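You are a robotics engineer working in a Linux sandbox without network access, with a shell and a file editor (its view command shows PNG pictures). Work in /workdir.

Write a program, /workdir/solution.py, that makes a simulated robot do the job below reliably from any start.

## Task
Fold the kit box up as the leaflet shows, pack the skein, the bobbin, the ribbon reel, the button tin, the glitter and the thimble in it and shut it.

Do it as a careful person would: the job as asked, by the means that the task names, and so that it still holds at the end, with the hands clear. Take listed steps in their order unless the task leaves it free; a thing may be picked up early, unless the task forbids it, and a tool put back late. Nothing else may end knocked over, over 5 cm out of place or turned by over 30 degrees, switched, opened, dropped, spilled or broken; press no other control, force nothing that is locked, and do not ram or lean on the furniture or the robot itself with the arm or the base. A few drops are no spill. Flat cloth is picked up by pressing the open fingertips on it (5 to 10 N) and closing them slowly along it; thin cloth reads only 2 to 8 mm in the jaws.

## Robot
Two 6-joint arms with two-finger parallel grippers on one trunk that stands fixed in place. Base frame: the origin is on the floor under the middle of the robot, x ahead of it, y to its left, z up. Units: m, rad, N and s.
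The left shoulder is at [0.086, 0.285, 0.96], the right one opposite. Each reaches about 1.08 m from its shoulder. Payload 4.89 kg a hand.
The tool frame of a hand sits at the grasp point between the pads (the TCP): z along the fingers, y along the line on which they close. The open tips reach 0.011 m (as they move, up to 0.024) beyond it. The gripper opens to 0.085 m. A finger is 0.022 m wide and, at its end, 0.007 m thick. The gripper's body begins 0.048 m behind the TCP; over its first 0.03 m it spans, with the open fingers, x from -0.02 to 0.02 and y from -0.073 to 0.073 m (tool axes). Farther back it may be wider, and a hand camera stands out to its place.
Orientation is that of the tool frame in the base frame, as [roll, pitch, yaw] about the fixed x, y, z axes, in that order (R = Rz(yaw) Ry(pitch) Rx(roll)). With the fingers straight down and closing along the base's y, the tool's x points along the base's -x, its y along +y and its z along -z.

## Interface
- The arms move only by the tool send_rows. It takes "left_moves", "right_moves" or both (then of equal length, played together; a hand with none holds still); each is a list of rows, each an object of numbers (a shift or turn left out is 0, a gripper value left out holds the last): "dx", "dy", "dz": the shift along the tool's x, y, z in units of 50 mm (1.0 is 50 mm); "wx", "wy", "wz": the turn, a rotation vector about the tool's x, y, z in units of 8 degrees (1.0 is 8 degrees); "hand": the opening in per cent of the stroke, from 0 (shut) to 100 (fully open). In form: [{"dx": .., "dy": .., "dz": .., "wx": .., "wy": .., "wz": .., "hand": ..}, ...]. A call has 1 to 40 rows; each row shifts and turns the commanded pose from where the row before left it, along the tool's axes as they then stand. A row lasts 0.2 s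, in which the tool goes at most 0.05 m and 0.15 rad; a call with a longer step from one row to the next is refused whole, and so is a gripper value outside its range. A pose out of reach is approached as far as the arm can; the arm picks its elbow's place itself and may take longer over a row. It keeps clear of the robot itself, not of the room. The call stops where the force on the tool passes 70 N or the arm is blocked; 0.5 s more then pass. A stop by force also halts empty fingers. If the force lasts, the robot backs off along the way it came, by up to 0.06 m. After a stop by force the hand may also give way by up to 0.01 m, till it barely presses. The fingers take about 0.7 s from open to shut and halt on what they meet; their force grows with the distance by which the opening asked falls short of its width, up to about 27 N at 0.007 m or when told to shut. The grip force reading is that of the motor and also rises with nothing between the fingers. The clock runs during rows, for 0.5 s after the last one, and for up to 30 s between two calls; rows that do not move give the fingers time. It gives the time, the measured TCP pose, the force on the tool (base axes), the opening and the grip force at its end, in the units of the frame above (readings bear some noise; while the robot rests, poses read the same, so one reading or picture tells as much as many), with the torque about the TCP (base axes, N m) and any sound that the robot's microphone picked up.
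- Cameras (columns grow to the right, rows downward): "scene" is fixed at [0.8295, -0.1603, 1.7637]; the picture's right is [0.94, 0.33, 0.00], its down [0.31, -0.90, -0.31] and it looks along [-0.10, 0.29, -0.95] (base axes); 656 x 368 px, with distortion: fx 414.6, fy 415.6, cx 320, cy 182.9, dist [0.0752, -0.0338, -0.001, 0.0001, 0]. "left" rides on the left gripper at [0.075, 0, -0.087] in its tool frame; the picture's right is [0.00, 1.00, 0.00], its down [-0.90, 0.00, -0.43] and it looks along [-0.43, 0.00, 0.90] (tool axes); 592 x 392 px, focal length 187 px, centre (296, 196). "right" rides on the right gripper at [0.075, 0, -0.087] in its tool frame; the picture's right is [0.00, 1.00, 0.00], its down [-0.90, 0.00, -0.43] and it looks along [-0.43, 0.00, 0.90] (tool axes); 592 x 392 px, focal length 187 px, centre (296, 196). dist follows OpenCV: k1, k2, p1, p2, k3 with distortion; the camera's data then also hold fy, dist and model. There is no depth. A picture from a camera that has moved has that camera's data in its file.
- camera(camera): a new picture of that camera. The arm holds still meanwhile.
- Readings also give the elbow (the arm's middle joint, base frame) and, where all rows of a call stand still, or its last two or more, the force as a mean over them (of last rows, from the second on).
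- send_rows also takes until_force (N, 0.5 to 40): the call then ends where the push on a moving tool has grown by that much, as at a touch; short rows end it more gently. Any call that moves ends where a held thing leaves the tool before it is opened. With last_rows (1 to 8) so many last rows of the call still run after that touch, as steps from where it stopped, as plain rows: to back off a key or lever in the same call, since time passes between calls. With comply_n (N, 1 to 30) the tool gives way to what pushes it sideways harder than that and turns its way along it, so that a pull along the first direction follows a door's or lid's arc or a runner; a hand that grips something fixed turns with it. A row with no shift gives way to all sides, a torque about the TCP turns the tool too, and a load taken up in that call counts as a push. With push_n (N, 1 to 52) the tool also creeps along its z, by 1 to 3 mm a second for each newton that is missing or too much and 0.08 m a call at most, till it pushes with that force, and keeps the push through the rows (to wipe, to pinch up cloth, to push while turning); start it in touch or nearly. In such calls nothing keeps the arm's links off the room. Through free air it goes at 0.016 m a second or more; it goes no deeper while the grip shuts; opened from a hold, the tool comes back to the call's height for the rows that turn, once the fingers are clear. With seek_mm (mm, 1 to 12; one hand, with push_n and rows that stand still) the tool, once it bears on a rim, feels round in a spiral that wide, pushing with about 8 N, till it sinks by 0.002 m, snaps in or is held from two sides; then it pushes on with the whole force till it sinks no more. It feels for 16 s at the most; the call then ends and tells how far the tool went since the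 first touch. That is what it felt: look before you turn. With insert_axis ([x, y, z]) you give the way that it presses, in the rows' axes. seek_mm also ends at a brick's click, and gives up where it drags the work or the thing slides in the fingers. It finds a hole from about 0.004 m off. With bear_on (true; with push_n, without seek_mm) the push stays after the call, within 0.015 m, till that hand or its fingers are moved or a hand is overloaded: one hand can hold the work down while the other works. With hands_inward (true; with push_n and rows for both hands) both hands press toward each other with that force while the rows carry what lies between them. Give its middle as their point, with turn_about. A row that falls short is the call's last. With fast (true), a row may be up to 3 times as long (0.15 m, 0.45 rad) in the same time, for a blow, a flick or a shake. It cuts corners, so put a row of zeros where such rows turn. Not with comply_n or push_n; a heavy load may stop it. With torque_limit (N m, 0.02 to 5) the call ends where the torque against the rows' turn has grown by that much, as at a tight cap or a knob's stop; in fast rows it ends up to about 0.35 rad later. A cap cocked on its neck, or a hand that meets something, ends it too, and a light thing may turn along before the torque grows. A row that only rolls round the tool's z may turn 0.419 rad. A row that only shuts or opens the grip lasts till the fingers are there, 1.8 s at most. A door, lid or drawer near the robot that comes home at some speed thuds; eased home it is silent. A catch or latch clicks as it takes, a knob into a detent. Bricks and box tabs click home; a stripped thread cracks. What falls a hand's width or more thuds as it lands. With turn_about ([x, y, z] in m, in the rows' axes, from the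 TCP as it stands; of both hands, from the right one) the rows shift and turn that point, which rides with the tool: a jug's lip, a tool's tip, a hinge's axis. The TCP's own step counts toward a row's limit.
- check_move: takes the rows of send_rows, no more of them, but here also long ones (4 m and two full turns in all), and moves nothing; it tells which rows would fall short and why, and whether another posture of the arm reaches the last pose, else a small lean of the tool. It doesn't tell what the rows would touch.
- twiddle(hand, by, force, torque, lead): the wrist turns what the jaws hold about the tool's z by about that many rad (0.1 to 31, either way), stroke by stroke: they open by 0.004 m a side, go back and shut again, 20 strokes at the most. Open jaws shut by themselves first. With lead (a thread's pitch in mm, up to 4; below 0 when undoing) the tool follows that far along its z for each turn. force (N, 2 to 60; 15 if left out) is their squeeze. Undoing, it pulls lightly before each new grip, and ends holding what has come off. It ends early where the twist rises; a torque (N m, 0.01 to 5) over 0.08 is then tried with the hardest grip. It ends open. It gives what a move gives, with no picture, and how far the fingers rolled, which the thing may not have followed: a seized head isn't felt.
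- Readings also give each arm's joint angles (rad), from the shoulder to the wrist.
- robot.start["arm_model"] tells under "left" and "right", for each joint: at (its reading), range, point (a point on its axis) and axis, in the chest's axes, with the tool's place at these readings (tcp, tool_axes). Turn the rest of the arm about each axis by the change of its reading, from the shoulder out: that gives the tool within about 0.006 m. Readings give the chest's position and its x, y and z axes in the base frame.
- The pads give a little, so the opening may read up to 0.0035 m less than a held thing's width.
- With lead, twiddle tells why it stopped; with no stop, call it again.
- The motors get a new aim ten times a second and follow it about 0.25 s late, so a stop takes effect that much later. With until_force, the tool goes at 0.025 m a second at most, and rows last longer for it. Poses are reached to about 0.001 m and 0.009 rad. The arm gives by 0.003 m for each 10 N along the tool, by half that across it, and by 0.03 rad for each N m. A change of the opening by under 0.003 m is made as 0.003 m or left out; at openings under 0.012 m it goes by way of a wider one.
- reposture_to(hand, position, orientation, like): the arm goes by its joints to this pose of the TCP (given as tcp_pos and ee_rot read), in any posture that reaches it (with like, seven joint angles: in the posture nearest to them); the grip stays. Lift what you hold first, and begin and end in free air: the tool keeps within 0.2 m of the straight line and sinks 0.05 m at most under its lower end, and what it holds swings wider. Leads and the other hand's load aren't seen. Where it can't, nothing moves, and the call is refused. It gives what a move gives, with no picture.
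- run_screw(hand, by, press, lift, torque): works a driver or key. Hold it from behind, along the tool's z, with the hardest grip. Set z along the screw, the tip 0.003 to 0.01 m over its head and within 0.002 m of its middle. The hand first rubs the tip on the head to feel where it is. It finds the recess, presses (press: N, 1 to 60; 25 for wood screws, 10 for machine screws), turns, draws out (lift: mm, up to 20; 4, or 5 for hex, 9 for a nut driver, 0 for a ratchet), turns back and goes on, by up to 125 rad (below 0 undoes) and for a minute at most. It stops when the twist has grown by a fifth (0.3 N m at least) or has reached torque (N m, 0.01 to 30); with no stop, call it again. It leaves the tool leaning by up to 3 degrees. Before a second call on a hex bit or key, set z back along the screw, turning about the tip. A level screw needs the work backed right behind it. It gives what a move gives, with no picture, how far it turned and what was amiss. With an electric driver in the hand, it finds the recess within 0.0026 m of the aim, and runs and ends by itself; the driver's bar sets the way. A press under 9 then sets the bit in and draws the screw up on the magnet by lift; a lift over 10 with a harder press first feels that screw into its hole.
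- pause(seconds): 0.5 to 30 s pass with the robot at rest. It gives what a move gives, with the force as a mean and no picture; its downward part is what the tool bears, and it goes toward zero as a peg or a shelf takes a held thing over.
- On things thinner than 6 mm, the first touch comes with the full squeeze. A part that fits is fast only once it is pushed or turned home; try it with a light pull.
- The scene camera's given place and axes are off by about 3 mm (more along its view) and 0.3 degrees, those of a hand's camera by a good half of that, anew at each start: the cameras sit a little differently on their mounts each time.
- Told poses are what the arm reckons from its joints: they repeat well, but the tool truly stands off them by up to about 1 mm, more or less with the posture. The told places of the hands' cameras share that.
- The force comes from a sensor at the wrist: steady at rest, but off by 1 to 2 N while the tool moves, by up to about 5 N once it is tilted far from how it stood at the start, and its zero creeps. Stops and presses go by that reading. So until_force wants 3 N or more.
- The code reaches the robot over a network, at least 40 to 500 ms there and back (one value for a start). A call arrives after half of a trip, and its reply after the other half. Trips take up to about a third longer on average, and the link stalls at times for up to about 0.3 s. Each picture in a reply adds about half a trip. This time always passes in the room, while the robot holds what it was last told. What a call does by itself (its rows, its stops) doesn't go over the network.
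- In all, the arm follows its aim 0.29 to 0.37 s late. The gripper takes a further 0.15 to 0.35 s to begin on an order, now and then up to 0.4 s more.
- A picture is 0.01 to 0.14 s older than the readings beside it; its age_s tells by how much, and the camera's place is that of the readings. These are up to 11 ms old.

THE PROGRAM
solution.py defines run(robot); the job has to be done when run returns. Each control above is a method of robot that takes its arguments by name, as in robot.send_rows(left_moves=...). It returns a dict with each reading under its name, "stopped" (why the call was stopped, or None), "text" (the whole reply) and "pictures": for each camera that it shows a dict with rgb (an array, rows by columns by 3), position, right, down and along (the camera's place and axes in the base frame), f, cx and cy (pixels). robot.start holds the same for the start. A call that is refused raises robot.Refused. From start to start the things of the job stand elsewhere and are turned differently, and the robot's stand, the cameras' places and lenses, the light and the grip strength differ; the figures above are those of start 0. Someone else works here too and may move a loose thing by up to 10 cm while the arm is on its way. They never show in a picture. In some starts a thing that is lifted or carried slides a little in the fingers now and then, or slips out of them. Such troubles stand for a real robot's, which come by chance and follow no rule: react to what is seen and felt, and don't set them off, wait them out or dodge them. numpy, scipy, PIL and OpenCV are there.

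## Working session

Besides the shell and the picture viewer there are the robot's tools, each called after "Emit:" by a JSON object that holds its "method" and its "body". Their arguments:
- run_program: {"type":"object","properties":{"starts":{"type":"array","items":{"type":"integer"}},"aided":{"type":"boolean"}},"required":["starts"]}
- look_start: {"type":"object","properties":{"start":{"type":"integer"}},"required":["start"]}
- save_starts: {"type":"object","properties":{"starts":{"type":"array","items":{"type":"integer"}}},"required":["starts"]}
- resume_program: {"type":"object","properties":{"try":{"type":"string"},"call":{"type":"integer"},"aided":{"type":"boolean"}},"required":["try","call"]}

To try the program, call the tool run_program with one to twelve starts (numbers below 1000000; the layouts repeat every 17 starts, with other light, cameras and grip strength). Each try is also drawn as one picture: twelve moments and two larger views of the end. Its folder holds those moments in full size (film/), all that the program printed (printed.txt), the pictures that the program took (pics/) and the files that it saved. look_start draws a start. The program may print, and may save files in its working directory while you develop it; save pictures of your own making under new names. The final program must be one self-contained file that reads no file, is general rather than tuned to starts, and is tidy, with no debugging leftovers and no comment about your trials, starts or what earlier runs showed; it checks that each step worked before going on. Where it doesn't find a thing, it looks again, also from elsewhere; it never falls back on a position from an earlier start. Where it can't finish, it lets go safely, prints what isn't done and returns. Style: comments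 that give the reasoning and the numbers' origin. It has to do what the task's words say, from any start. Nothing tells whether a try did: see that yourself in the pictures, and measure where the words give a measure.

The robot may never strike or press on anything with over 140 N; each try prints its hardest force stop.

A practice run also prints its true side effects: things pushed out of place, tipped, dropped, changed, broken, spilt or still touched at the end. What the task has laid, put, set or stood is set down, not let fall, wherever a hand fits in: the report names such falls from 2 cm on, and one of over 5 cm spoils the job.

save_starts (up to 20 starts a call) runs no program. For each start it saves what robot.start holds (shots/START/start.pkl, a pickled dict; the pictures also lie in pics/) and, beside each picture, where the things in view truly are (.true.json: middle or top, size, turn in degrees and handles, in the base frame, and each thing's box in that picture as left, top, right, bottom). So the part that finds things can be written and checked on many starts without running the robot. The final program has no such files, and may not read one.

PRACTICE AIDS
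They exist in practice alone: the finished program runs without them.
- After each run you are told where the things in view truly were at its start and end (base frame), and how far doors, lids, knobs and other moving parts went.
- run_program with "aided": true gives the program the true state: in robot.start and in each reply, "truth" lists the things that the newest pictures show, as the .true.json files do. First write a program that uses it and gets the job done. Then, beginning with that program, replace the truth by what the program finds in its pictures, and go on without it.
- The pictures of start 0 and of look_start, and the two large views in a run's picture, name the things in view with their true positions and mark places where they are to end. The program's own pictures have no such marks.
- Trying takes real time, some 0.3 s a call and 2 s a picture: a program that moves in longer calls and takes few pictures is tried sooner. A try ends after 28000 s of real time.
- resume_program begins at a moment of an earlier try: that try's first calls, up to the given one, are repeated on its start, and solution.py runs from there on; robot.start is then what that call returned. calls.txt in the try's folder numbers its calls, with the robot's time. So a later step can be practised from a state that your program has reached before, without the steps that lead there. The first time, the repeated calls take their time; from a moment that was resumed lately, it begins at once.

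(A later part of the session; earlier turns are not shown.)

```bash
cd /workdir && cat src/c_arm.py src/d_hands.py
```

```text
# ---------------------------------------------------------------------------------------------
# The arms: inverse kinematics, and a body of spheres to keep them off things
# ---------------------------------------------------------------------------------------------

# From the arm_model that the robot gives; the left arm is the right one's mirror image.
SHOULDER = vec(60, -420, 960)
UPPER_ARM, FOREARM, WRIST_LINK, WRIST_OFFSET, WRIST_TO_TCP = 425, 392, 100, 134, 242
JOINT_LOW = vec(-2.967, -1.658, 0.035, -1.152, -2.967, -3.054)
JOINT_HIGH = vec(2.967, 1.955, 2.862, 4.765, 2.967, 3.054)
# Kept free at the joint stops (rad); most at the elbow, which gets slow and soft near straight.
JOINT_SPARE = vec(0.1, 0.1, 0.15, 0.1, 0.1, 0.1)

STROKE = 85                 # the jaws' full opening
TIP = vec(0, 0, 24)         # the shut tips' end, in the tool frame
PAD_X, PAD_Y = 11, 7.5      # half the shut tips' width and thickness


def reach(opening):
    """How far the tips stand beyond the TCP: they swing on links 57.5 long."""
    return 24 - 57.2 + np.sqrt(57.5 ** 2 - (opening / 2 - 5.5) ** 2)


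class Posture:
    """The joint angles and link places of an arm, elbow up, for a row of tool poses."""

    def __init__(self, side, poses):
        self.poses = poses = np.reshape(poses, (-1, 4, 4))
        self.mirror = mirror = vec(1, -1 if side == LEFT else 1, 1)
        x, z = poses[:, :3, 0] * mirror, poses[:, :3, 2] * mirror
        centre = poses[:, :3, 3] * mirror - WRIST_TO_TCP * z - SHOULDER
        spread = np.maximum(norm(centre[:, :2]), WRIST_OFFSET)
        pan = np.arctan2(centre[:, 1], centre[:, 0]) - np.arcsin(WRIST_OFFSET / spread)
        ahead = np.column_stack([np.cos(pan), np.sin(pan), 0 * pan])
        self.across = np.column_stack([-ahead[:, 1], ahead[:, 0], 0 * pan])
        link = np.cross(z, self.across)
        sine = np.maximum(norm(link), 1e-6)
        self.link = link = link / sine[:, None]
        self.wrist = centre - WRIST_LINK * link - WRIST_OFFSET * self.across
        far, high = dot(self.wrist, ahead), self.wrist[:, 2]
        cosine = (far ** 2 + high ** 2 - UPPER_ARM ** 2 - FOREARM ** 2) / (2 * UPPER_ARM * FOREARM)
        bend = np.arccos(np.clip(cosine, -1, 1))
        lift = np.arctan2(far, high) - np.arctan2(FOREARM * np.sin(bend),
                                                  UPPER_ARM + FOREARM * np.cos(bend))
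        self.elbow = UPPER_ARM * (ahead * np.sin(lift)[:, None] + UP * np.cos(lift)[:, None])
        self.joints = np.column_stack([
            pan, lift, bend, lift + bend + np.arctan2(link[:, 2], dot(link, ahead)),
            np.arctan2(sine, dot(z, self.across)),
            np.arctan2(dot(np.cross(x, link), z), -dot(link, x))])
        room = np.minimum(self.joints - JOINT_LOW, JOINT_HIGH - self.joints)
        self.spare = (room / JOINT_SPARE).min(1)    # 1 or more where all joints have their spare

    def smooth(self):
        """False where the last joint would have to pass its stop from one pose to the next."""
        return np.abs(np.diff(self.joints[:, 5])).max(initial=0) < math.pi

    def rolled_to(self, roll):
        """The same poses, turned about the fingers till the last joint reads `roll`."""
        by = (roll - self.joints[:, 5]) * self.mirror[1]
        poses = self.poses.copy()
        poses[:, :3, :3] = poses[:, :3, :3] @ Rotation.from_rotvec(by[:, None] * UP).as_matrix()
        return poses

    def spheres(self, opening):
        """Centres (pose, sphere, 3) of the spheres of the hand and then of the links."""
        hand = hand_spheres(np.broadcast_to(opening, len(self.poses)))
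        hand = hand @ self.poses[:, :3, :3].transpose(0, 2, 1) + self.poses[:, None, :3, 3]
        parts = np.stack([self.elbow, self.wrist, self.across, self.link], axis=1)
        links = (LINK_SPHERES[:, :4] @ parts + SHOULDER) * self.mirror
        return np.concatenate([hand, links], axis=1)


def finger_spheres():
    """Spheres of both fingers, from the gripper's outline: x, y, z and radius when shut, and the
    share of the tips' motion that each one follows."""
    rows = [(5.5, 3, 18, 6.5, 1), (5.5, 3, 7, 6.5, 1), (5.5, 3.5, -6, 7.5, 1),   # pad
            (4, 12, -23, 12, 1),                                                 # its carrier
            (6, 31, -38, 13, 0.75), (6, 48, -56, 14, 0.35), (0, 46, -74, 18, 0.2),  # outer link
            (10, 12, -40, 11, 0.5)]                                              # inner link
    return np.array([(x * i, y * j, z, r, share) for x, y, z, r, share in rows
                     for i in ((1, -1) if x else (1,)) for j in (1, -1)], float)


FINGER_SPHERES = finger_spheres()
# Palm, body and wrist along the tool's z, then the camera and its bracket.
BODY_SPHERES = np.array([(0, -20, -70, 24), (0, 20, -70, 24), (0, 0, -102, 42), (0, 0, -135, 42),
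                         (0, 0, -170, 43), (0, 0, -205, 43), (0, 0, -255, 45),
                         (50, 0, -112, 24), (80, -8, -102, 24), (80, 8, -102, 24)], float)
# Shares of (elbow, wrist, across, wrist link) that lead from the shoulder to each centre, and
# its radius: shoulder, upper arm, elbow, forearm, and the two wrist housings.
LINK_SPHERES = np.array(
    [(0, 0, 0, 0, 75), (0, 0, 150, 0, 68)]
    + [(s, 0, 138, 0, 55) for s in (0.2, 0.4, 0.6, 0.8)]
    + [(1, 0, across, 0, 64) for across in (20, 85, 150)]
    + [(1 - s, s, 7, 0, 45) for s in np.linspace(0.15, 0.88, 7)]
    + [(0, 1, across, 0, 45) for across in (-10, 40, 85)]
    + [(0, 1, 134, along, 45) for along in (-10, 45, 105)], float)
RADII = np.concatenate([FINGER_SPHERES[:, 3], BODY_SPHERES[:, 3], LINK_SPHERES[:, 4]])
PADS = 16                                           # the first so many spheres: pads and carriers
HAND = len(FINGER_SPHERES) + len(BODY_SPHERES)      # the first so many: the whole hand


def hand_spheres(openings):
    """Centres of the hand's spheres in the tool frame, for each opening."""
    fingers = np.tile(FINGER_SPHERES[:, :3], (len(openings), 1, 1))
    follows = FINGER_SPHERES[:, 4]
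    fingers[..., 1] += np.sign(FINGER_SPHERES[:, 1]) * follows * openings[:, None] / 2
    fingers[..., 2] += follows * (reach(openings)[:, None] - TIP[2])
    return np.concatenate([fingers, np.tile(BODY_SPHERES[:, :3], (len(openings), 1, 1))], axis=1)


def sphere_gaps(a, a_radii, b, b_radii):
    """Gaps (pose, sphere of a, sphere of b) between two sets of spheres."""
    squares = dot(a, a)[..., None] + dot(b, b)[..., None, :] - 2 * a @ np.swapaxes(b, -1, -2)
    return np.sqrt(np.maximum(squares, 0)) - a_radii[:, None] - b_radii


# ---------------------------------------------------------------------------------------------
# The room and the moves in it
# ---------------------------------------------------------------------------------------------

TABLE_SIZE = vec(900, 700)
LEAFLET_SIZE, LEAFLET_LEAN = vec(420, 297), 28      # an A3 board, leaning back on a strut
PLATE = Solid(frame(vec(0, 0, 750)), (150, 520, 50))  # what the arms stand on


class Room:
    """What is known to stand where."""

    def __init__(self):
        self.top = 740.0        # a usual table height; pictures and then a touch correct it
        self.table = None       # frame at its near right corner, x along its right edge
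        self.leaflet = None     # frame at the middle of its foot, x along the foot
        self.box = None
        self.things = {}

    def board(self):
        """The leaflet's face: x along its foot and y up its slope."""
        return self.leaflet @ frame(vec(0, 0, 0), turn((1, 0, 0), 90 - LEAFLET_LEAN))

    def fixed_solids(self):
        solids = [PLATE]
        if self.table is not None:
            # The table stands in a corner, with walls behind its far and its left edge.
            length, width = TABLE_SIZE
            solids += [Solid(self.table @ frame(vec(length + 520, 0, 0)), (500, 2000, 2000)),
                       Solid(self.table @ frame(vec(0, width + 520, 0)), (2000, 500, 2000))]
        if self.leaflet is None:
            # Till the leaflet is found, it might stand anywhere.
            return solids + [Solid(frame(vec(1200, 0, self.top)), (950, 2000, 270))]
        # Grown by 6, as its place is known less well than that of the box.
        width, height = LEAFLET_SIZE / 2
        return solids + [
            Solid(self.board() @ frame(vec(0, height, -3)), (width + 6, height + 6, 8)),
            Solid(self.leaflet @ frame(vec(0, 160, 125)), (width + 6, 45, 130))]

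    def gap(self, spheres, touch=None, shapes=None):
        """The least gap between an arm and the room, for each pose.

        `touch` names what the hand is at work on.  It is bound to be near that, so such gaps count
        fourfold, and the pads may meet the table (and the card, if that is what they work on).
        `shapes` are the states of the box to keep clear of, if not the present one.
        """
        def gaps(solids, part=slice(None)):
            distances = [solid.distance(spheres[:, part]) - RADII[part] for solid in solids]
            return np.min(distances, axis=(0, 2)) if distances else np.inf

        boxes = [self.box] if shapes is None else shapes
        panels = [solid for box in boxes if box for solid in box.solids()]
        table = (spheres[..., 2] - self.top - RADII)[:, PADS if touch else 0:].min(1)
        near = np.minimum(table, gaps(panels, slice(PADS if touch == 'card' else 0, None)))
        things = gaps([thing.solid() for thing in self.things.values()], slice(HAND))
        return np.minimum(np.minimum(near * (4 if touch else 1), gaps(self.fixed_solids())),
                          things * (4 if touch == 'things' else 1))

    def clearance(self, points):
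        """The least distance from each row of points to what stands on the table."""
        solids = self.fixed_solids() + self.box.solids() + [t.solid() for t in self.things.values()]
        return np.min([solid.distance(points).min(-1) for solid in solids], axis=0)


def gap_between(one, other, hands=True):
    """The least gap between two arms; without `hands`, hand against hand is left out.  The links'
    housings are cylinders, whose rims stand some 15 out of the spheres."""
    gaps = sphere_gaps(one, RADII, other, RADII) - 15
    gaps[..., :HAND, :HAND] += 15 if hands else np.inf
    return gaps.min((-1, -2))


def own_gap(spheres):
    """The least gap between a hand and its own arm, from the shoulder to the forearm."""
    arm = slice(HAND, -6)
    return sphere_gaps(spheres[:, :HAND], RADII[:HAND], spheres[:, arm], RADII[arm]).min((1, 2))


class Hands:
    """Both hands in a rehearsal: moves are only checked, and the least gap is kept.

    A track is a list of poses, or of (pose, opening) where the jaws are to move as well.
    """

    live = False
    clicks = 0          # how many have been heard
    ROW_TURN = 8        # just under the 0.15 rad that a row may turn
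    CHECK_STEP = 15     # poses are checked this far apart; less than a finger is wide

    def __init__(self, room, pose, opening):
        self.room, self.pose, self.opening = room, dict(pose), dict(opening)
        self.least, self.spare, self.swept, self.first = np.inf, np.inf, [], {}

    def spheres(self, side):
        return Posture(side, self.pose[side]).spheres(self.opening[side])

    def steps(self, tracks, step):
        """Cut tracks into steps of equal number: {side: (poses, openings)}."""
        out = {side: ([self.pose[side]], [self.opening[side]]) for side in tracks}
        for ways in zip(*tracks.values()):
            ways = [way if isinstance(way, tuple) else (way, out[side][1][-1])
                    for side, way in zip(tracks, ways)]
            sizes = [apart(out[side][0][-1], pose) for side, (pose, _) in zip(tracks, ways)]
            count = max(math.ceil(max(far / step, angle / self.ROW_TURN, 1) - 1e-6)
                        for far, angle in sizes)
            for side, (pose, opening) in zip(tracks, ways):
                out[side][0].extend(between(out[side][0][-1], pose, count))
                out[side][1].extend([opening] * count)
        return {side: (np.array(poses), np.array(openings, float))
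                for side, (poses, openings) in out.items()}

    def move(self, tracks, step=30, touch=None, shapes=None, close=False, until_force=None):
        """Move along tracks by `step` a row.  `touch` and `shapes` are as in Room.gap; `close`
        marks work where the hands are nearer to each other than their spheres can tell.  Returns
        whether the move was ended by meeting `until_force`."""
        bodies = {}
        for side, (poses, openings) in self.steps(tracks, self.CHECK_STEP).items():
            posture = Posture(side, poses)
            self.spare = min(self.spare, posture.spare.min())
            if self.spare < 1 or not posture.smooth():
                raise NoWay(f'out of the {side} arm\'s reach')
            bodies[side] = spheres = posture.spheres(openings)
            self.least = min(self.least, self.room.gap(spheres, touch, shapes).min(),
                             own_gap(spheres).min())
            self.pose[side], self.opening[side] = poses[-1], openings[-1]
            self.swept.append(spheres)
        if len(self.pose) == 2:
            left, right = (bodies[s] if s in bodies else self.spheres(s) for s in (LEFT, RIGHT))
            self.least = min(self.least, gap_between(left, right, not close).min())
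        if self.least < 0:
            raise NoWay('something is in the way')
        return False

    def go(self, side, *track, **how):
        return self.move({side: track}, **how)

    def nudge(self, side, shift, **how):
        return self.go(side, shifted(self.pose[side], shift), **how)

    def grip(self, side, opening, touch='card', **how):
        self.go(side, (self.pose[side], opening), touch=touch, **how)

    def travel(self, goals, **how):
        """Bring hands through free air to {side: (pose, opening)}."""
        for side, (pose, opening) in goals.items():
            self.pose[side], self.opening[side] = pose, opening
            self.first.setdefault(side, (pose, opening))
        self.move({side: [goal] for side, goal in goals.items()}, **how)

    def force(self, side):
        """The force on a hand; none in a rehearsal."""
        return np.zeros(3)

    def wait(self, seconds):
        """Stand still; nothing to rehearse."""

    def press(self, side, direction, force, within):
        """Go on or back along `direction` till the hand pushes with `force`; nothing to rehearse."""

    def expect_hold(self, side, least, most):
        """Check that the jaws hold something of a width in this range; nothing to rehearse."""

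    def route(self, side, goal, opening):
        """Poses that lead through free air to `goal`, or None.

        Place, lean and the last joint's angle are blended, so the hand turns the way round that
        does not meet that joint's stop.  Tried in turn: straight there; up, over and down; and
        the same by way of a chance point.
        """
        ends = Posture(side, [self.pose[side], goal])
        first, last = ends.poses[:, :3, 3]
        widest, other = max(opening, self.opening[side]), self.spheres(OTHER[side])
        twist = math.degrees(abs(ends.joints[1, 5] - ends.joints[0, 5]))
        twist += math.degrees(math.acos(min(1, ends.poses[0, :3, 2] @ goal[:3, 2])))

        def gaps(posture):
            spheres = posture.spheres(widest)
            return np.min([self.room.gap(spheres), gap_between(spheres, other), own_gap(spheres)], 0)

        def through(knots):
            # The hand turns on the middle legs only, and the way is cut finely enough to check.
            run = np.cumsum([0, *norm(np.diff(knots[1:-1], axis=0)) + 1e-3])
            turned = np.concatenate([[0], run / run[-1], [1]])
            cost = np.maximum(norm(np.diff(knots, axis=0)) / 20, np.diff(turned) * twist / 5)
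            cost = np.cumsum([0, *cost + 1e-3])
            at = span(0, cost[-1], 1)
            share = np.interp(at, cost, turned)[:, None]
            z = (1 - share) * ends.poses[0, :3, 2] + share * goal[:3, 2]
            z /= norm(z)[:, None]
            y = np.cross(z, (1, 0, 0))
            y /= norm(y)[:, None]
            poses = np.tile(np.eye(4), (len(at), 1, 1))
            poses[:, :3, :3] = np.stack([np.cross(y, z), y, z], axis=-1)
            poses[:, :3, 3] = np.column_stack([np.interp(at, cost, k) for k in knots.T])
            return Posture(side, poses).rolled_to(np.interp(share[:, 0], (0, 1), ends.joints[:, 5]))

        chance, at_ends, best = np.random.default_rng(0), gaps(ends), (-6, None)
        for attempt in range(250 if at_ends[1] > -3 else 0):
            rise = (0, 0, 60, 130, 220)[attempt] if attempt < 5 else chance.uniform(0, 300)
            height = max(first[2], last[2]) + rise
            knots = [first, vec(*first[:2], height), vec(*last[:2], height), last]
            if attempt == 0:
                knots = [first, first, last, last]
            elif attempt >= 5:
                knots[1][2], knots[2][2] = chance.uniform((first[2], last[2]), height + 1)
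                knots.insert(2, (knots[1] + knots[2]) / 2 + chance.normal(0, (170, 170, 50)))
            posture = Posture(side, through(np.array(knots)))
            if posture.spare.min() < min(1, ends.spare.min()) - 0.2:
                continue
            # 25 free on the way; near an end that has less, the gap only has to grow.
            places = posture.poses[:, :3, 3]
            need = np.minimum(at_ends[0] + norm(places - first) / 6,
                              at_ends[1] + norm(places - last) / 6).clip(max=25)
            short = (gaps(posture) - need).min()
            if short > best[0]:
                best = short, posture.poses
            if short > -2 or attempt > 60 and best[1] is not None:
                break
        return best[1]


class RealHands(Hands):
    """Both hands of the robot."""

    live = True
    STIFFNESS = 2.8     # N for each mm that the tool is held back from its aim

    def __init__(self, robot, room):
        self.robot, self.reply = robot, robot.start
        super().__init__(room, {side: self.measured(side) for side in OTHER},
                         {side: self.width(side) for side in OTHER})
        self.zero = {side: vec(*self.reply[f'{side}_ft_force']) for side in OTHER}

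    def measured(self, side):
        axes = Rotation.from_euler('xyz', self.reply[f'{side}_ee_rot']).as_matrix()
        return frame(1000 * vec(*self.reply[f'{side}_tcp_pos']), axes)

    def width(self, side):
        return min(1000 * self.reply[f'{side}_width'], STROKE)

    def force(self, side):
        return vec(*self.reply[f'{side}_ft_force']) - self.zero[side]

    def call(self, control, **arguments):
        try:
            reply = getattr(self.robot, control)(**arguments)
        except self.robot.Refused as refusal:
            raise Trouble(f'the robot refused a call: {refusal}') from None
        self.clicks += sum(line.count('click') for line in reply['text'].splitlines()
                           if line.startswith('heard'))
        if control != 'camera':     # that one brings no readings
            self.reply = reply
        return reply

    def wait(self, seconds):
        self.call('pause', seconds=seconds)

    def move(self, tracks, step=30, touch=None, shapes=None, close=False, until_force=None):
        steps, rows = self.steps(tracks, step), {}
        for side, (poses, openings) in steps.items():
            posture = Posture(side, poses)
            if posture.spare[1:].min() < min(0.2, posture.spare[0]) or not posture.smooth():
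                raise NoWay(f'out of the {side} arm\'s reach')
            rows[side] = []
            for i in range(1, len(poses)):
                change = invert(poses[i - 1]) @ poses[i]
                twist = Rotation.from_matrix(change[:3, :3]).as_rotvec(degrees=True)
                row = dict(zip(('dx', 'dy', 'dz', 'wx', 'wy', 'wz'),
                               [*(change[:3, 3] / 50).tolist(), *(twist / 8).tolist()]))
                if openings[i] != openings[i - 1]:
                    row['hand'] = float(np.clip(100 * openings[i] / STROKE, 0, 100))
                rows[side].append(row)
        count, options = len(poses) - 1, {'until_force': until_force} if until_force else {}
        for first in range(0, count, 40):
            last = min(first + 40, count)
            self.call('send_rows', **{f'{side}_moves': rows[side][first:last] for side in rows},
                      **options)
            for side, (poses, openings) in steps.items():
                self.pose[side], self.opening[side] = poses[last], openings[last]
            if self.reply['stopped']:
                # The robot then aims at the point of the way that the tool got to.
                for side, (poses, _) in steps.items():
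                    fine = np.concatenate([between(a, b, 60) for a, b in zip(poses[:-1], poses[1:])])
                    here = self.measured(side)
                    self.pose[side] = min(fine, key=lambda pose: sum(apart(pose, here)))
                if until_force:
                    return True
                raise Trouble(f'a move was stopped: {self.reply["stopped"]}')
        return False

    def press(self, side, direction, force, within):
        for _ in range(6):
            missing = force + self.force(side) @ direction
            if abs(missing) < 0.15 * force or within <= 0:
                break
            further = np.clip(missing / self.STIFFNESS, -6, min(within, 6))
            self.nudge(side, further * direction, step=4)
            within -= further
        if -self.force(side) @ direction < 0.4 * force:
            raise Trouble(f'the {side} hand met nothing where it was to push')

    def expect_hold(self, side, least, most):
        if not least <= self.width(side) <= most:
            raise Trouble(f'the {side} jaws read {self.width(side):.0f} mm, not {least} to {most}')

    def travel(self, goals, **how):
        goals = {side: (pose, opening) for side, (pose, opening) in goals.items()
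                 if max(apart(self.pose[side], pose)) > 0.1 or opening != self.opening[side]}
        # One hand after the other; if each is in the other's way, both first go home.
        for order in itertools.permutations(goals):
            trial, routes = Hands(self.room, self.pose, self.opening), {}
            for side in order:
                routes[side] = trial.route(side, *goals[side])
                if routes[side] is None:
                    break
                trial.pose[side], trial.opening[side] = goals[side]
            else:
                for side in order:
                    self.follow(side, routes[side], goals[side][1])
                return
        homes = {side: (self.home(side), self.opening[side]) for side in goals}
        if all(apart(self.pose[side], homes[side][0])[0] < 5 for side in goals):
            raise NoWay('no free way for the arms')
        self.travel(homes)
        self.travel(goals)

    def home(self, side):
        """High in front of the arm's own shoulder, above all that stands on the table."""
        y = SHOULDER[1] if side == RIGHT else -SHOULDER[1]
        return frame(vec(420, y, self.room.top + 360), tool(180))

    def follow(self, side, poses, opening):
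        """Play a finely cut route in rows of nearly full length, and check where it ended."""
        cost = np.cumsum([0] + [max(far / 44, angle / (self.ROW_TURN - 0.7)) + 1e-6 for far, angle
                                in map(apart, poses[:-1], poses[1:])])
        track = []
        for at in span(0, cost[-1], 1)[1:-1]:
            i = np.searchsorted(cost, at) - 1
            fine = between(poses[i], poses[i + 1], 20)
            track.append(fine[min(19, int(20 * (at - cost[i]) / (cost[i + 1] - cost[i])))])
        # The last row stands still, so that the arm has settled for a picture.
        self.go(side, *[(pose, opening) for pose in track + [poses[-1]] * 2], step=49)
        for patience in (True, False):
            far, angle = apart(self.measured(side), self.pose[side])
            if far < 2.5 and angle < 1.2:       # twice what the arm is said to be good to
                break
            if patience:
                self.wait(0.7)
            else:
                # Rows are steps from the robot's own aim, and a stop has moved that.
                self.pose[side] = self.measured(side)
                if far > 15 or angle > 6:
                    raise Trouble(f'the {side} arm did not get where it was sent')
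                self.go(side, poses[-1], poses[-1])
        self.zero[side] = vec(*self.reply[f'{side}_ft_force'])
```

```bash
cd /workdir && cat src/e_see.py src/f_room.py src/g_things.py
```

```text
# ---------------------------------------------------------------------------------------------
# Pictures
# ---------------------------------------------------------------------------------------------

class Picture:
    """One picture, without lens distortion and colour cast, and what the arms hide of it."""

    def __init__(self, shot, camera, arms, mounts):
        self.camera, self.mounts = camera, mounts
        self.focal = vec(shot['f'], shot.get('fy', shot['f']))
        self.centre = vec(shot['cx'], shot['cy']) - 0.5     # pixels are counted at their middles
        axes = np.column_stack([shot['right'], shot['down'], shot['along']])
        self.told = frame(1000 * vec(*shot['position']), Rotation.from_matrix(axes).as_matrix())
        rgb = np.asarray(shot['rgb'], np.float32)
        clear = np.ones(rgb.shape[:2], np.float32)
        if shot.get('dist') is not None:
            lens = np.array([[self.focal[0], 0, self.centre[0]], [0, self.focal[1], self.centre[1]],
                             [0, 0, 1]])
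            rgb, clear = (cv2.undistort(image, lens, vec(*shot['dist'])) for image in (rgb, clear))
        self.clear = ((clear > 0.99) & ~self.hidden_by(arms, clear.shape)).astype(np.float32)
        # Table, walls and leaflet are all nearly white, and fill most of the bright part.
        pixels = rgb[::4, ::4].reshape(-1, 3)
        pale = pixels[(pixels.min(1) > 0.6 * pixels.max(1)) & (pixels.max(1) < 250)]
        pale = pale[pale.sum(1) >= np.median(pale.sum(1))] if len(pale) > 50 else np.ones((1, 3))
        white = np.median(pale, axis=0)
        self.rgb = (rgb * white.mean() / white).astype(np.float32)
        # The card's red: above 0.4 in light and shade alike, and under 0.2 for all around it.
        red, green, _ = cv2.split(cv2.GaussianBlur(self.rgb, (0, 0), 0.6))
        self.excess = red - green
        self.redness = self.excess / (red + green + 20)

    @property
    def pose(self):
        """The camera's pose, corrected by what is known of how it sits on its mount."""
        mount = self.mounts[self.camera]
        return self.told @ frame(mount[:3], Rotation.from_rotvec(mount[3:], degrees=True).as_matrix())

    def hidden_by(self, arms, shape):
        columns, rows = np.meshgrid(np.arange(1.5, shape[1], 4), np.arange(1.5, shape[0], 4))
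        rays = self.rays(np.stack([columns, rows], -1)).astype(np.float32)
        hidden = np.zeros(rows.shape, np.float32)
        for spheres in arms:
            for centre, radius in zip(spheres[0] - self.pose[:3, 3], RADII):
                if norm(centre) > radius + 15:      # nearer ones are the camera's own housing
                    hidden[rays @ centre > math.sqrt(centre @ centre - radius ** 2)] = 1
        return cv2.resize(hidden, shape[::-1]) > 0.1

    def rays(self, pixels):
        flat = (pixels - self.centre) / self.focal
        rays = np.concatenate([flat, np.ones_like(flat[..., :1])], -1) @ self.pose[:3, :3].T
        return rays / norm(rays)[..., None]

    def project(self, points):
        """Pixels of points; those behind the camera land far outside the picture."""
        local = carry(invert(self.pose), points)
        pixels = local[..., :2] / np.maximum(local[..., 2:], 1) * self.focal + self.centre
        return np.where(local[..., 2:] > 1, pixels.clip(-9999, 9999), -9999)

    def on_level(self, pixels, height):
        """The points at a height that these pixels show."""
        rays, eye = self.rays(pixels), self.pose[:3, 3]
        return eye + rays * ((height - eye[2]) / np.minimum(rays[..., 2], -1e-3))[..., None]


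def sample(image, pixels):
    """Values of an image at (rows, columns, 2) pixels; zero outside it."""
    return cv2.remap(image, pixels.astype(np.float32), None, cv2.INTER_LINEAR)


def grid(pose, xs, ys):
    """Points (rows along y, columns along x) in the x-y plane of a pose."""
    x, y = np.meshgrid(xs, ys)
    return carry(pose, np.stack([x, y, 0 * x], -1))


# ---------------------------------------------------------------------------------------------
# Finding the box
# ---------------------------------------------------------------------------------------------

def edge_points(outline):
    """Points 4 apart on an outline, away from its corners, the outward normal at each, and whether
    the card is cut there rather than creased."""
    points, normals = [], []
    sense = np.sign(cv2.contourArea(outline.astype(np.float32), oriented=True))
    for a, b in zip(outline, np.roll(outline, -1, axis=0)):
        length = norm(b - a)
        if length > 12:
            along = (b - a) / length
            for distance in span(4, length - 4, 4):
                points.append(a + distance * along)
                normals.append(sense * vec(along[1], -along[0]))
    points, normals = np.array(points), np.array(normals)
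    return points, normals, panel_at(points + normals) == 0


def panel_map():
    """The flat blank at 2 pixels a mm, each panel filled with its number (from 1)."""
    image = np.zeros((600, 1100), np.uint8)
    for number, (_, _, _, outline) in enumerate(PANELS.values(), 1):
        corners = np.round(16 * (2 * (outline - MAP_CORNER) - 0.5)).astype(np.int32)
        cv2.fillPoly(image, [corners], number, shift=4)
    return image


def panel_at(points):
    cell = (2 * (points - MAP_CORNER)).clip(0, (1099, 599)).astype(int)
    return PANEL_MAP[cell[..., 1], cell[..., 0]]


MAP_CORNER = vec(-350, -150)
PANEL_MAP = panel_map()
EDGES = {name: edge_points(panel[3]) for name, panel in PANELS.items()}
POSE = ('x', 'y', 'z', 'yaw')


def lineage(name):
    return [name] + lineage(PANELS[name][0]) if name else []


def cast(frames, eye, rays):
    """What rays from `eye` meet of the box: the number of the panel whose face they meet (0 for
    none, -1 for a cut edge of the card), and how far away."""
    met, depth = np.zeros(len(rays), int), np.full(len(rays), np.inf)
    for number, pose in enumerate(frames.values(), 1):
        start, along = carry(invert(pose), eye), rays @ pose[:3, :3]
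        heights = vec(CARD, CARD / 2, 0) if start[2] > CARD / 2 else vec(0, CARD / 2, CARD)
        far = (heights[:, None] - start[2]) / np.where(along[:, 2] == 0, 1e-9, along[:, 2])
        inside = (panel_at(start[:2] + far[..., None] * along[:, :2]) == number) & (far > 0)
        far = np.where(inside, far, np.inf).min(0)
        nearer = far < depth
        met[nearer], depth[nearer] = np.where(inside[0], number, -1)[nearer], far[nearer]
    return met, depth


def visible_edges(box, picture, names):
    """The points on these panels' edges where a picture should step from red to not red:
    their panels, places, pixels and the outward normals in the picture."""
    frames, eye = box.panel_frames(), picture.pose[:3, 3]
    order, parts = list(PANELS), []
    for name in names:
        points, normals, _ = EDGES[name]
        face = CARD if carry(invert(frames[name]), eye)[2] > CARD / 2 else 0
        trio = np.stack([points, points + normals, points + normals[:, ::-1] * (1, -1)])
        parts.append((np.full(len(points), order.index(name) + 1),
                      carry(frames[name], np.insert(trio, 2, face, axis=2))))
    numbers, places = np.concatenate([p[0] for p in parts]), np.hstack([p[1] for p in parts])
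    pixels, outward, along = picture.project(places)
    normals = (along - pixels)[:, ::-1] * (1, -1)
    normals *= (np.sign(dot(normals, outward - pixels)) / np.maximum(norm(normals), 1e-9))[:, None]
    near = pixels[:, None] + vec(-3, 0, 3)[:, None] * normals[:, None]
    keep = sample(picture.clear, near).min(1) > 0.9
    cut = np.concatenate([EDGES[name][2] for name in names])[keep]
    numbers, places, pixels, normals = numbers[keep], places[0][keep], pixels[keep], normals[keep]
    probes = np.vstack([pixels + offset * normals for offset in (-3, -1, 0.7, 1.8)])
    met = cast(frames, eye, picture.rays(probes))[0].reshape(4, -1)
    # A cut edge is brown, but a crease is red all round and shows only against something else.
    keep = (met[0] == numbers) & (met[1] == numbers) & (met[2] <= 0) & (met[3] <= 0)
    keep &= cut | (met[3] == 0)
    return numbers[keep], places[keep], pixels[keep], normals[keep]


def red_steps(picture, pixels, normals, search):
    """How far along each normal the nearest step from red to not red lies; NaN if not within
    `search` pixels.  The step is placed by red minus green, which blur does not shift."""
    if not len(pixels):
        return np.zeros(0)
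    offsets = np.arange(-search - 2.5, search + 2.6, 0.5)
    lines = pixels[:, None] + offsets[:, None] * normals[:, None]
    excess, redness = sample(picture.excess, lines), sample(picture.redness, lines)
    fall = excess[:, 2:-6] + excess[:, 3:-5] - excess[:, 5:-3] - excess[:, 6:-2]
    before, peak, after = fall[:, :-2], fall[:, 1:-1], fall[:, 2:]
    inside = np.maximum(redness[:, :-10], redness[:, 1:-9])
    outside = np.minimum(redness[:, 7:-3], redness[:, 10:])
    found = ((peak >= before) & (peak > after) & (inside > 0.25) & (outside < 0.7 * inside)
             & (peak > 0.3 * excess[:, 1:-9]) & (sample(picture.clear, lines)[:, 10:] > 0.5))
    at = offsets[5:-5] + 0.25 * (after - before) / np.maximum(2 * peak - before - after, 1e-6)
    nearest = np.where(found, np.abs(at), np.inf).argmin(1)
    rows = np.arange(len(at))
    return np.where(found[rows, nearest], at[rows, nearest], np.nan)


def edge_tally(box, pictures, names):
    """How many edge points of these panels the pictures bear out, and how many they should."""
    misses = np.concatenate([red_steps(picture, *visible_edges(box, picture, names)[2:], 2)
                             for picture in pictures])
    return np.nansum(np.exp(-(misses / 1.5) ** 2)), len(misses)


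def fit_box(box, pictures, doubt, names=PANELS, searches=(8, 4, 2, 2), mounts=None):
    """Move and bend a copy of `box` till the edges of the named panels lie on those seen.

    `doubt` holds the standard error of each part of the pose and each angle that may change;
    `mounts`, that of a camera's six mount errors if they are to be found as well.  Returns the
    box and the standard errors that are left.
    """
    box, keys = copy.deepcopy(box), list(doubt)
    cameras = sorted({picture.camera for picture in pictures}) if mounts is not None else []
    prior = 1 / np.concatenate([list(doubt.values()), *[mounts] * len(cameras)]) ** 2
    total, radian = np.zeros(len(prior)), math.radians(1)
    for search in searches:
        frames, slopes, misses = box.panel_frames(), [], []
        for picture in pictures:
            numbers, places, pixels, normals = visible_edges(box, picture, names)
            miss = red_steps(picture, pixels, normals, search)
            # `pull` is the change of the miss for a shift of the point, first in the camera's axes.
            local = carry(invert(picture.pose), places)
            pull = normals * picture.focal / local[:, 2:]
            pull = np.column_stack([pull, -dot(pull, local[:, :2]) / local[:, 2]])
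            by_mount = -np.hstack([pull, radian * np.cross(local, pull)])
            pull = pull @ picture.pose[:3, :3].T
            slope = dict(zip(POSE, [*pull.T, radian * np.cross(places - box.origin, pull)[:, 2]]))
            for name in set(keys) & set(PANELS):
                _, crease, out, _ = PANELS[name]
                axis = frames[name][:3, :3] @ vec(out[1], -out[0], 0)
                moves = np.array([False] + [name in lineage(other) for other in PANELS])[numbers]
                lever = places - carry(frames[name], crease)
                slope[name] = moves * radian * (np.cross(lever, pull) @ axis)
            slopes.append(np.column_stack([slope[key] for key in keys] + [
                by_mount * (camera == picture.camera) for camera in cameras]))
            misses.append(miss)
        slopes, misses = np.vstack(slopes), np.concatenate(misses)
        slopes, misses = slopes[np.isfinite(misses)], misses[np.isfinite(misses)]
        # Least squares that lets go of wrong matches step by step.  Neighbouring points err
        # alike, so each one counts as if it were good to 1.5 pixels only.
        change = np.zeros(len(prior))
        for width in np.geomspace(search, 0.7, 8):
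            weights = (1 + ((misses - slopes @ change) / width) ** 2) ** -2 / 1.5 ** 2
            information = slopes.T * weights @ slopes + np.diag(prior)
            change = np.linalg.solve(information, slopes.T @ (weights * misses) - prior * total)
        total += change
        for key, amount in zip(keys, change):
            if key in PANELS:
                box.angle[key] += amount
            elif key == 'yaw':
                box.yaw += amount
            else:
                box.origin[POSE.index(key)] += amount
        for camera, amount in zip(cameras, change[len(keys):].reshape(-1, 6)):
            pictures[0].mounts[camera] += amount
    return box, dict(zip(keys, np.sqrt(np.diag(np.linalg.inv(information)))))


def red_map(pictures, points):
    """Seen from above: 1 where these points show red, -1 where they do not, 0 where unseen."""
    votes = seen = 0
    for picture in pictures:
        pixels = picture.project(points)
        clear = sample(picture.clear, pixels)
        votes = votes + clear * np.clip((sample(picture.redness, pixels) - 0.25) / 0.1, -1, 1)
        seen = seen + clear
    return (votes / np.maximum(seen, 1)).astype(np.float32)


def search_box(box, pictures, yaws, middle, far):
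    """The box where its outline from above best covers red and is ringed by not red, among these
    yaws and within `far` of `middle`."""
    cell, half = 4, 95      # the blank reaches 355 from the floor's middle, and the ring 20 more
    offsets = np.arange(-far // cell - half, far // cell + half + 1) * cell
    seen = red_map(pictures, grid(frame(vec(*middle[:2], box.origin[2])), offsets, offsets))
    best = (-np.inf, None)
    for yaw in yaws:
        trial = box.bent({})
        trial.origin, trial.yaw = vec(0, 0, 0), yaw
        shape = np.zeros((2 * half + 1,) * 2, np.float32)
        for corners in trial.corners().values():
            cv2.fillPoly(shape, [np.round(8 * (corners[:, :2] / cell + half)).astype(np.int32)], 1,
                         shift=3)
        scores = cv2.matchTemplate(seen, 2 * shape - cv2.dilate(shape, np.ones((11, 11))),
                                   cv2.TM_CCORR)
        _, score, _, (column, row) = cv2.minMaxLoc(scores)
        if score > best[0]:
            trial.origin = vec(*middle[:2] + offsets[[column + half, row + half]], box.origin[2])
            best = score, trial
    return best[1]


def locate(box, pictures, changed=()):
    """Fit a box that may have slid a little, and whose `changed` panels may stand at any angle.
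    Returns it, and whether the pictures bear it out well enough to work by."""
    riders = {key: [] for key in (None, *changed)}
    for name in PANELS:
        riders[next((key for key in lineage(name) if key in changed), None)].append(name)
    pose = dict(x=10, y=10, yaw=4)
    box = fit_box(box, pictures, pose, riders[None], (10, 5, 3))[0]
    for name in changed:
        # The front wall's three creases are bent alike, and spring back alike.
        alike = riders[name] if name == 'front wall' else [name]

        def merit(trial):
            borne, expected = edge_tally(trial, pictures, riders[name])
            return borne - 0.3 * expected - abs(trial.angle[name] - box.angle[name]) / 100

        angles = span(-60 if 'ear' in name else 0, 93 if 'wall' in name else 135, 3)
        box = max((box.bent(dict.fromkeys(alike, angle)) for angle in angles), key=merit)
    fast = LOCKED if box.angle['inner wall'] > 80 and 'front wall' not in changed else ()
    doubt = {name: 6 if name in changed else 2.5 for name in PANELS
             if name in changed or box.angle[name] and name not in fast}
    box, left = fit_box(box, pictures, {**pose, **doubt}, searches=(3, 2, 2))
    tallies = [edge_tally(box, pictures, names) for names in [PANELS, *map(riders.get, changed)]]
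    sure = (all(borne > max(0.45 * expected, 5) for borne, expected in tallies)
            and max(left['x'], left['y'], 3 * left['yaw'], *(left[name] / 3 for name in changed)) < 1)
    return box, sure


# ---------------------------------------------------------------------------------------------
# Finding the table and the leaflet
# ---------------------------------------------------------------------------------------------

def best_place(score, middle, yaw, far, wide):
    """The level frame that scores best within `far` of `middle` and `wide` of `yaw`, on ever finer
    grids.  score(origins, axes, step) rates many origins for one turn."""
    step = 18
    while step > 1:
        offsets = span(-far, far, step)
        origins = grid(frame(middle), offsets, offsets).reshape(-1, 3)
        best = -np.inf
        for angle in yaw + span(-wide, wide, step / 4):
            scores = score(origins, turn(UP, angle), step)
            if scores.max() > best:
                best, found = scores.max(), (origins[scores.argmax()], angle)
        (middle, yaw), far, wide, step = found, 2 * step, step / 2, step / 2
    return level(middle, yaw), best


def mean_seen(pictures, values):
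    """For each row, the mean over its points of what the pictures that show them give.
    values(picture) returns them, and how clear the view of each is."""
    pairs = [values(picture) for picture in pictures]
    total = sum(value * clear for value, clear in pairs)
    return (total / np.maximum(sum(clear for _, clear in pairs), 1)).mean(1)


def find_table(pictures, box):
    """The table's near right corner, from the fall in brightness over its near and right edge.
    The blank lies roughly along the table with its lid toward the robot."""
    edge = np.array([(x, 0, 0, 0, 1, 0) for x in span(20, 700, 40)]
                    + [(0, y, 0, 1, 0, 0) for y in span(20, 660, 40)])
    # The brightest channel makes the red card as bright as the table.
    light = {picture: np.log(picture.rgb.max(2) + 15) for picture in pictures}

    def score(origins, axes, step):
        def fall(picture):
            inner, outer = (picture.project(origins[:, None] + (edge[:, :3] + way * edge[:, 3:])
                                            @ axes.T) for way in vec(1, -1) * max(step, 4))
            value = sample(light[picture], inner) - sample(light[picture], outer)
            return value.clip(-0.6, 0.6), sample(picture.clear, inner) * sample(picture.clear, outer)
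        return mean_seen(pictures, fall)

    return best_place(score, carry(box.frame, (-400, -200, 0)), box.yaw, 330, 45)[0]


# The middles of the leaflet's eleven drawings, and bare paper between and around them: x along the
# foot from its middle, y up the board.
DRAWINGS = [(-153, 219), (-53, 225), (49, 224), (148, 224), (-152, 140), (-51, 141), (50, 140),
            (152, 137), (-152, 51), (-25, 51), (128, 46)]
BARE_PAPER = [(-103, 200), (-2, 200), (99, 200), (-205, 180), (205, 180), (-100, 100), (0, 100),
              (100, 100), (-92, 20), (62, 50), (195, 50), (-205, 90), (0, 280), (-150, 275)]


def find_leaflet(pictures, box):
    """The leaflet's frame, from the pattern of its red drawings; None if that is not seen."""
    points = np.insert(np.array(DRAWINGS + BARE_PAPER, float), 2, 0, axis=1)
    points = points @ turn((1, 0, 0), 90 - LEAFLET_LEAN).T
    sign = np.repeat([1, -1], [len(DRAWINGS), len(BARE_PAPER)])
    ink = {}
    for picture in pictures:
        # Blurred by about 14 on the board, a drawing is reddest at its middle.
        blur = 14 * picture.focal[0] / max(norm(picture.pose[:3, 3] - box.origin), 350)
        red = np.clip((picture.redness - 0.06) / 0.08, 0, 1) * picture.clear
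        ink[picture] = (2 * cv2.GaussianBlur(red, (0, 0), blur)
                        / np.maximum(cv2.GaussianBlur(picture.clear, (0, 0), blur), 0.1) - 1)

    def score(origins, axes, step):
        def match(picture):
            pixels = picture.project(origins[:, None] + points @ axes.T)
            return sign * sample(ink[picture], pixels), sample(picture.clear, pixels)
        return mean_seen(pictures, match)

    leaflet, match = best_place(score, box.origin, 0, 560, 180)
    return leaflet if match > 0.55 else None


# ---------------------------------------------------------------------------------------------
# The six things
# ---------------------------------------------------------------------------------------------

# Length, width and height of each, in the order of packing; all but the skein are round.
SIZES = {'skein': (81, 35, 32), 'bobbin': (28, 28, 27), 'ribbon reel': (46, 46, 19),
         'button tin': (42, 42, 21), 'glitter': (32, 32, 24), 'thimble': (20, 20, 22)}


class Thing:
    """One of the six things.  Its frame is level, under its middle, with x along its length."""

    def __init__(self, name, pose):
        self.name, self.frame = name, pose
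        self.length, self.width, self.height = SIZES[name]

    def solid(self):
        return Solid(shifted(self.frame, UP * self.height / 2),
                     ((self.length - self.width) / 2, 0, self.height / 2), self.width / 2)

    def outline(self):
        """Points round its foot, in its own frame."""
        ring = np.array([heading(angle) for angle in range(15, 360, 30)]) * self.width / 2
        along = span(-1, 1, 0.5) * (self.length - self.width) / 2
        return np.unique((ring + along[:, None, None] * (1, 0, 0)).reshape(-1, 3), axis=0)
```

```bash
cd /workdir && cat src/h_plan.py src/i_look.py src/m_job.py
```

```text
# ---------------------------------------------------------------------------------------------
# Choosing how to do a step
# ---------------------------------------------------------------------------------------------

CAMERA = vec(75, 0, -87)    # where a hand's camera sits, in the tool frame
# Standard errors of a camera's place and turn on its mount, from the robot's description.
MOUNT_DOUBT = vec(2, 2, 3, 0.25, 0.25, 0.25)


def risk(gap, spare=2):
    """Gaps under 25 and joints near their stops cost extra, on the scale of a step's variants."""
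    return np.where((gap < 0) | (spare < 1), np.inf,
                    (np.clip(25 - gap, 0, 25) / 8) ** 2 + 2 * np.clip(2 - spare, 0, 1))


class Stand:
    """A place for the hand that does not act: in the air, or pressing down with a force."""

    def __init__(self, cost, pose, force=0, away=70 * UP):
        self.cost, self.pose, self.force = cost, pose, force
        self.above = shifted(pose, away) if force else pose


# A planned step: the script's arguments, the hands that rehearsed it, the idle hand's stand, and
# the script that both hands go on with, if any.
Way = collections.namedtuple('Way', 'cost script arguments trial stand sequel', defaults=[None] * 5)


class Job:
    """The robot, what it knows of the room, and the means to plan a step."""

    def __init__(self, robot):
        self.room = Room()
        self.hands = RealHands(robot, self.room)
        self.mounts = {camera: np.zeros(6) for camera in (LEFT, RIGHT, 'scene')}
        self.carrier = None     # the hand that holds one of the six things

    @property
    def box(self):
        return self.room.box

    def pictures_in(self, reply):
        arms = [Posture(side, self.hands.measured(side)).spheres(self.hands.width(side))
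                for side in OTHER]
        return [Picture(shot, camera, arms, self.mounts) for camera, shot in reply['pictures'].items()]

    def picture(self, camera):
        pictures = self.pictures_in(self.hands.call('camera', camera=camera))
        return next(picture for picture in pictures if picture.camera == camera)

    def twin(self, sides=OTHER):
        """A copy to rehearse with, that has these hands only."""
        twin = copy.copy(self)
        twin.room = copy.copy(self.room)
        twin.room.box, twin.room.things = self.box.bent({}), dict(self.room.things)
        twin.hands = Hands(twin.room, {side: self.hands.pose[side] for side in sides},
                           {side: self.hands.opening[side] for side in sides})
        return twin

    def rehearse(self, script, arguments, sides=OTHER):
        """Play a script on the model.  Returns the hands that played it, or None if it fails."""
        trial = self.twin(sides)
        try:
            script(trial, *arguments)
        except NoWay:
            return None
        return trial.hands

    def plan(self, script, variants, stands=None, shapes=None):
        """The cheapest Way to do a step, or None.

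        `variants` are (cost, arguments) for the script.  With `stands`, the first argument is the
        one hand that the script moves, and stands(side) lists places for the other; `shapes` are
        then the states of the box that it must keep clear of.
        """
        best, rated = Way(np.inf), {}
        for cost, arguments in sorted(variants, key=lambda variant: variant[0]):
            if cost >= best.cost:
                break
            trial = self.rehearse(script, arguments, arguments[:1] if stands else OTHER)
            if trial is None:
                continue
            cost += risk(trial.least, trial.spare) + sum(
                self.effort(side, Posture(side, pose))[0] for side, (pose, _) in trial.first.items())
            if not stands:
                best = Way(cost, script, arguments, trial) if cost < best.cost else best
                continue
            other = OTHER[arguments[0]]
            if other not in rated:
                places = stands(other)
                costs, spheres = self.rate(other, [[stand.above, stand.pose] for stand in places],
                                           0, 'card', shapes)
                costs += [stand.cost for stand in places]
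                rated[other] = [(costs[i], places[i], spheres[i]) for i in costs.argsort()]
            swept = np.concatenate(trial.swept)
            for more, stand, spheres in rated[other]:
                if cost + more >= best.cost:
                    break
                # A few poses of the acting hand rule out most places quickly.
                if cost + more + risk(gap_between(swept[::10], spheres[1]).min()) < best.cost:
                    gap = min(gap_between(swept, spheres[1]).min(), gap_between(swept[0], spheres[0]))
                    total = cost + more + risk(gap)
                    best = Way(total, script, arguments, trial, stand) if total < best.cost else best
        return best if best.cost < np.inf else None

    def rate(self, side, poses, opening, touch, shapes=None):
        """For each row of poses, what it costs an arm to take them all, and its spheres there."""
        posture, rows = Posture(side, poses), np.shape(poses)[:2]
        spheres = posture.spheres(opening)
        gaps = np.minimum(self.room.gap(spheres, touch, shapes), own_gap(spheres))
        costs = risk(gaps.reshape(rows).min(1), posture.spare.reshape(rows).min(1))
        return costs + self.effort(side, posture)[::rows[1]], spheres.reshape(*rows, -1, 3)

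    def parking(self, side):
        """Places in the air for an idle hand: where it is, or high up on its own side."""
        here, outward = self.hands.pose[side], 1 if side == LEFT else -1
        if side == self.carrier:
            return [Stand(0, here)]
        stands = [Stand(0, here)] if self.room.gap(self.hands.spheres(side))[0] > 25 else []
        for x, y in itertools.product((300, 450, 600), (100, 250, 400, 550)):
            place = vec(x, outward * y, self.room.top + 340)
            posture = Posture(side, frame(place, tool(180)))
            pose = posture.rolled_to(Posture(side, here).joints[:, 5].clip(-2.5, 2.5))[0]
            stands.append(Stand(1, pose))
        return stands

    def effort(self, side, posture):
        """A small cost for the way from where an arm is to each pose of a posture."""
        here = self.hands.pose[side]
        roll = posture.joints[:, 5] - Posture(side, here).joints[:, 5]
        return np.abs(roll) / 8 + norm(posture.poses[:, :3, 3] - here[:3, 3]) / 1000

    def begin(self, way):
        """Bring both hands to where a planned step starts."""
        goals = dict(way.trial.first)
        if way.stand is not None:
            other = OTHER[way.arguments[0]]
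            goals[other] = way.stand.above, 0 if way.stand.force else self.hands.opening[other]
        self.hands.travel(goals)

    def view(self, target, distance, sides=OTHER, cameras=range(0, 360, 45)):
        """A picture of a point from about straight above, by a hand whose camera stands toward
        one of these azimuths.  It comes in a list, which is empty if no hand gets there."""
        # This line of sight passes through the part of the picture that the fingers leave free.
        spot = CAMERA + distance * vec(-0.1, 0, 1)

        def look_from(job, side, axes):
            job.hands.travel({side: (frame(target - axes @ spot, axes), STROKE)})

        variants = []
        for side, camera, lean in itertools.product(sides, cameras, (0, 15, 30, 45)):
            axes = tool(camera, azimuth(self.hands.home(side)[:3, 3] * (0, 1, 0) - target), lean)
            if side != self.carrier:
                variants.append((lean / 8, (side, axes)))
        way = self.plan(look_from, variants, self.parking)
        if way is None:
            return []
        self.begin(way)
        return [self.picture(way.arguments[0])]


# ---------------------------------------------------------------------------------------------
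# Looking
# ---------------------------------------------------------------------------------------------

def survey(job):
    """Find the blank, the table and the leaflet, and learn how the cameras sit on their mounts."""
    hands, room = job.hands, job.room
    pictures = job.pictures_in(hands.reply)
    hands.move({side: [shifted(pose, UP * max(5, room.top + 330 - pose[2, 3]))]
                for side, pose in hands.pose.items()}, step=45)
    box = search_box(Box((0, 0, room.top), 0), pictures, range(-180, 180, 4), vec(600, 100), 560)
    room.box = box = fit_box(box, pictures, dict(x=20, y=20, z=20, yaw=5), mounts=MOUNT_DOUBT)[0]
    room.table = find_table(pictures, box)
    for camera in (0, 90, -90, 180):
        room.leaflet = find_leaflet(pictures, box)
        if room.leaflet is not None:
            break
        pictures += job.view(carry(box.frame, (0, 100, 0)), 430, cameras=[box.yaw + camera])
    else:
        raise Trouble('the leaflet was not found, so the arms cannot keep clear of it')
    # Two pictures with the camera on opposite sides tell its mount's error from the blank's place.
    for side, camera in ((LEFT, -90), (LEFT, 90), (RIGHT, 90), (RIGHT, -90)):
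        pictures += job.view(carry(box.frame, (-30, 0, 0)), 260, [side],
                             [box.yaw + camera + more for more in (0, -25, 25)])
    room.box = fit_box(box, pictures, dict(x=5, y=5, z=5, yaw=1), mounts=MOUNT_DOUBT)[0]
    room.top = job.box.origin[2] = feel_top(job)
    for mount in job.mounts.values():
        mount[:] = 0
    room.box = fit_box(job.box, pictures, dict(x=5, y=5, yaw=1), mounts=MOUNT_DOUBT)[0]
    borne, expected = edge_tally(job.box, pictures, PANELS)
    if borne < 0.5 * expected:
        raise Trouble('the flat blank was not found')
    room.table[2, 3] = room.leaflet[2, 3] = room.top
    return pictures


def feel_top(job):
    """The table's height, from a touch on the blank."""
    def touch(job, side, camera):
        job.hands.travel({side: (job.box.pose(vec(-30, 0, 90), tool(camera)), 0)})
        job.hands.nudge(side, -82 * UP, step=20, touch='card')
        job.hands.press(side, -UP, 10, 18)

    way = job.plan(touch, [(0, (side, camera)) for side in OTHER for camera in range(0, 360, 90)],
                   job.parking)
    if way is None:
        raise NoWay('the blank is out of reach')
    job.begin(way)
    touch(job, *way.arguments)
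    side = way.arguments[0]
    height = carry(job.hands.measured(side), TIP)[2] - CARD
    job.hands.nudge(side, 90 * UP)
    return height


def look(job, changed=()):
    """Find the box anew, and the angles of the `changed` panels: first from where the hands are,
    then from right above, and at last by a search all round."""
    pictures = [job.picture(side) for side in OTHER]
    target = np.mean([job.box.corners()[name].mean(0) for name in ('floor', *changed)], axis=0)
    for attempt in range(5):
        box, sure = locate(job.box, pictures, changed)
        if not sure and attempt > 1:
            box = search_box(job.box, pictures, job.box.yaw + span(-60, 60, 3), job.box.origin, 160)
            box, sure = locate(box, pictures, changed)
        if sure:
            job.room.box = box
            return
        if attempt == 1:
            pictures.append(job.picture('scene'))
        cameras = job.box.yaw + 135 * attempt + vec(-45, 0, 45) if attempt else range(0, 360, 45)
        pictures += job.view(target, 260 + 30 * attempt, cameras=cameras)
    raise Trouble('the box was not seen well enough')


def glance(job):
    """Correct the box's place from where the hands are, if it is seen well enough from there."""
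    if job.hands.live:
        box, sure = locate(job.box, [job.picture(side) for side in OTHER])
        job.room.box = box if sure else job.box


# ---------------------------------------------------------------------------------------------
# The job
# ---------------------------------------------------------------------------------------------

def retreat(job):
    """After trouble: let go of the card, and lift both hands clear of it."""
    hands = job.hands
    for side in sorted(OTHER, key=lambda side: -hands.pose[side][2, 3]):
        try:
            hands.pose[side] = hands.measured(side)
            if 1.5 < hands.width(side) < 12:
                hands.grip(side, 30)
            rise = job.room.top + 125 - carry(hands.pose[side], TIP)[2]
            if rise > 0:
                hands.nudge(side, rise * UP, step=15)
        except Trouble as trouble:
            print(f'Could not lift the {side} hand: {trouble}')


def prepare(job, plan):
    """Plan a step and bring the hands to its start; again if the box proves to be elsewhere."""
    for _ in range(4):
        way, planned = plan(), job.box.frame
        if way is None:
            raise NoWay('the arms have no way to do it')
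        job.begin(way)
        look(job)
        far, angle = apart(planned, job.box.frame)
        if far < 6 and angle < 2:
            job.begin(way)
            return way
    raise Trouble('the box does not stay put')


def play(job, way):
    """Do a planned fold, with the other hand pinning the box."""
    hands, stand, pinning = job.hands, way.stand, OTHER[way.arguments[0]]
    hands.go(pinning, shifted(stand.pose, 6 * UP))
    # Leaning fingers give as much again as the arm does.
    hands.nudge(pinning, -(6 + 1.25 * stand.force / hands.STIFFNESS) * UP, step=9)
    hands.press(pinning, -UP, stand.force, 8)
    way.script(job, *way.arguments)
    hands.go(pinning, shifted(stand.pose, 4 * UP), stand.above, step=20)
    if way.sequel:
        way.sequel(job, *way.arguments)


def fold(job, name):
    """Make a fold and see that it has taken; if not, again and further."""
    plan, angles, least = FOLDS[name]
    more = 0
    for _ in range(4):
        try:
            if plan(job, name, more) is None:
                make_room(job, [name])
            play(job, prepare(job, lambda: plan(job, name, more)))
            job.box.angle.update(angles)
        except Trouble as trouble:
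            print(f'The {name} gave trouble: {trouble}')
            retreat(job)
        look(job, list(least))
        short = max(angle - job.box.angle[panel] for panel, angle in least.items())
        if short <= 0:
            if name == 'front wall':
                job.box.angle.update(angles)
            return
        print(f'The {name} is {short:.0f} degrees short')
        if short < 25:
            more = min(more + 5, 10)
    raise Trouble(f'the {name} could not be folded')


def make_room(job, names):
    """Slide the box to where these folds can be done, unless they can be done where it is."""
    way = best_move(job, names)
    if way is not None:
        goal = way.arguments[1]
        way = prepare(job, lambda: plan_drag(job, goal))
        drag(job, *way.arguments)
        look(job)
```

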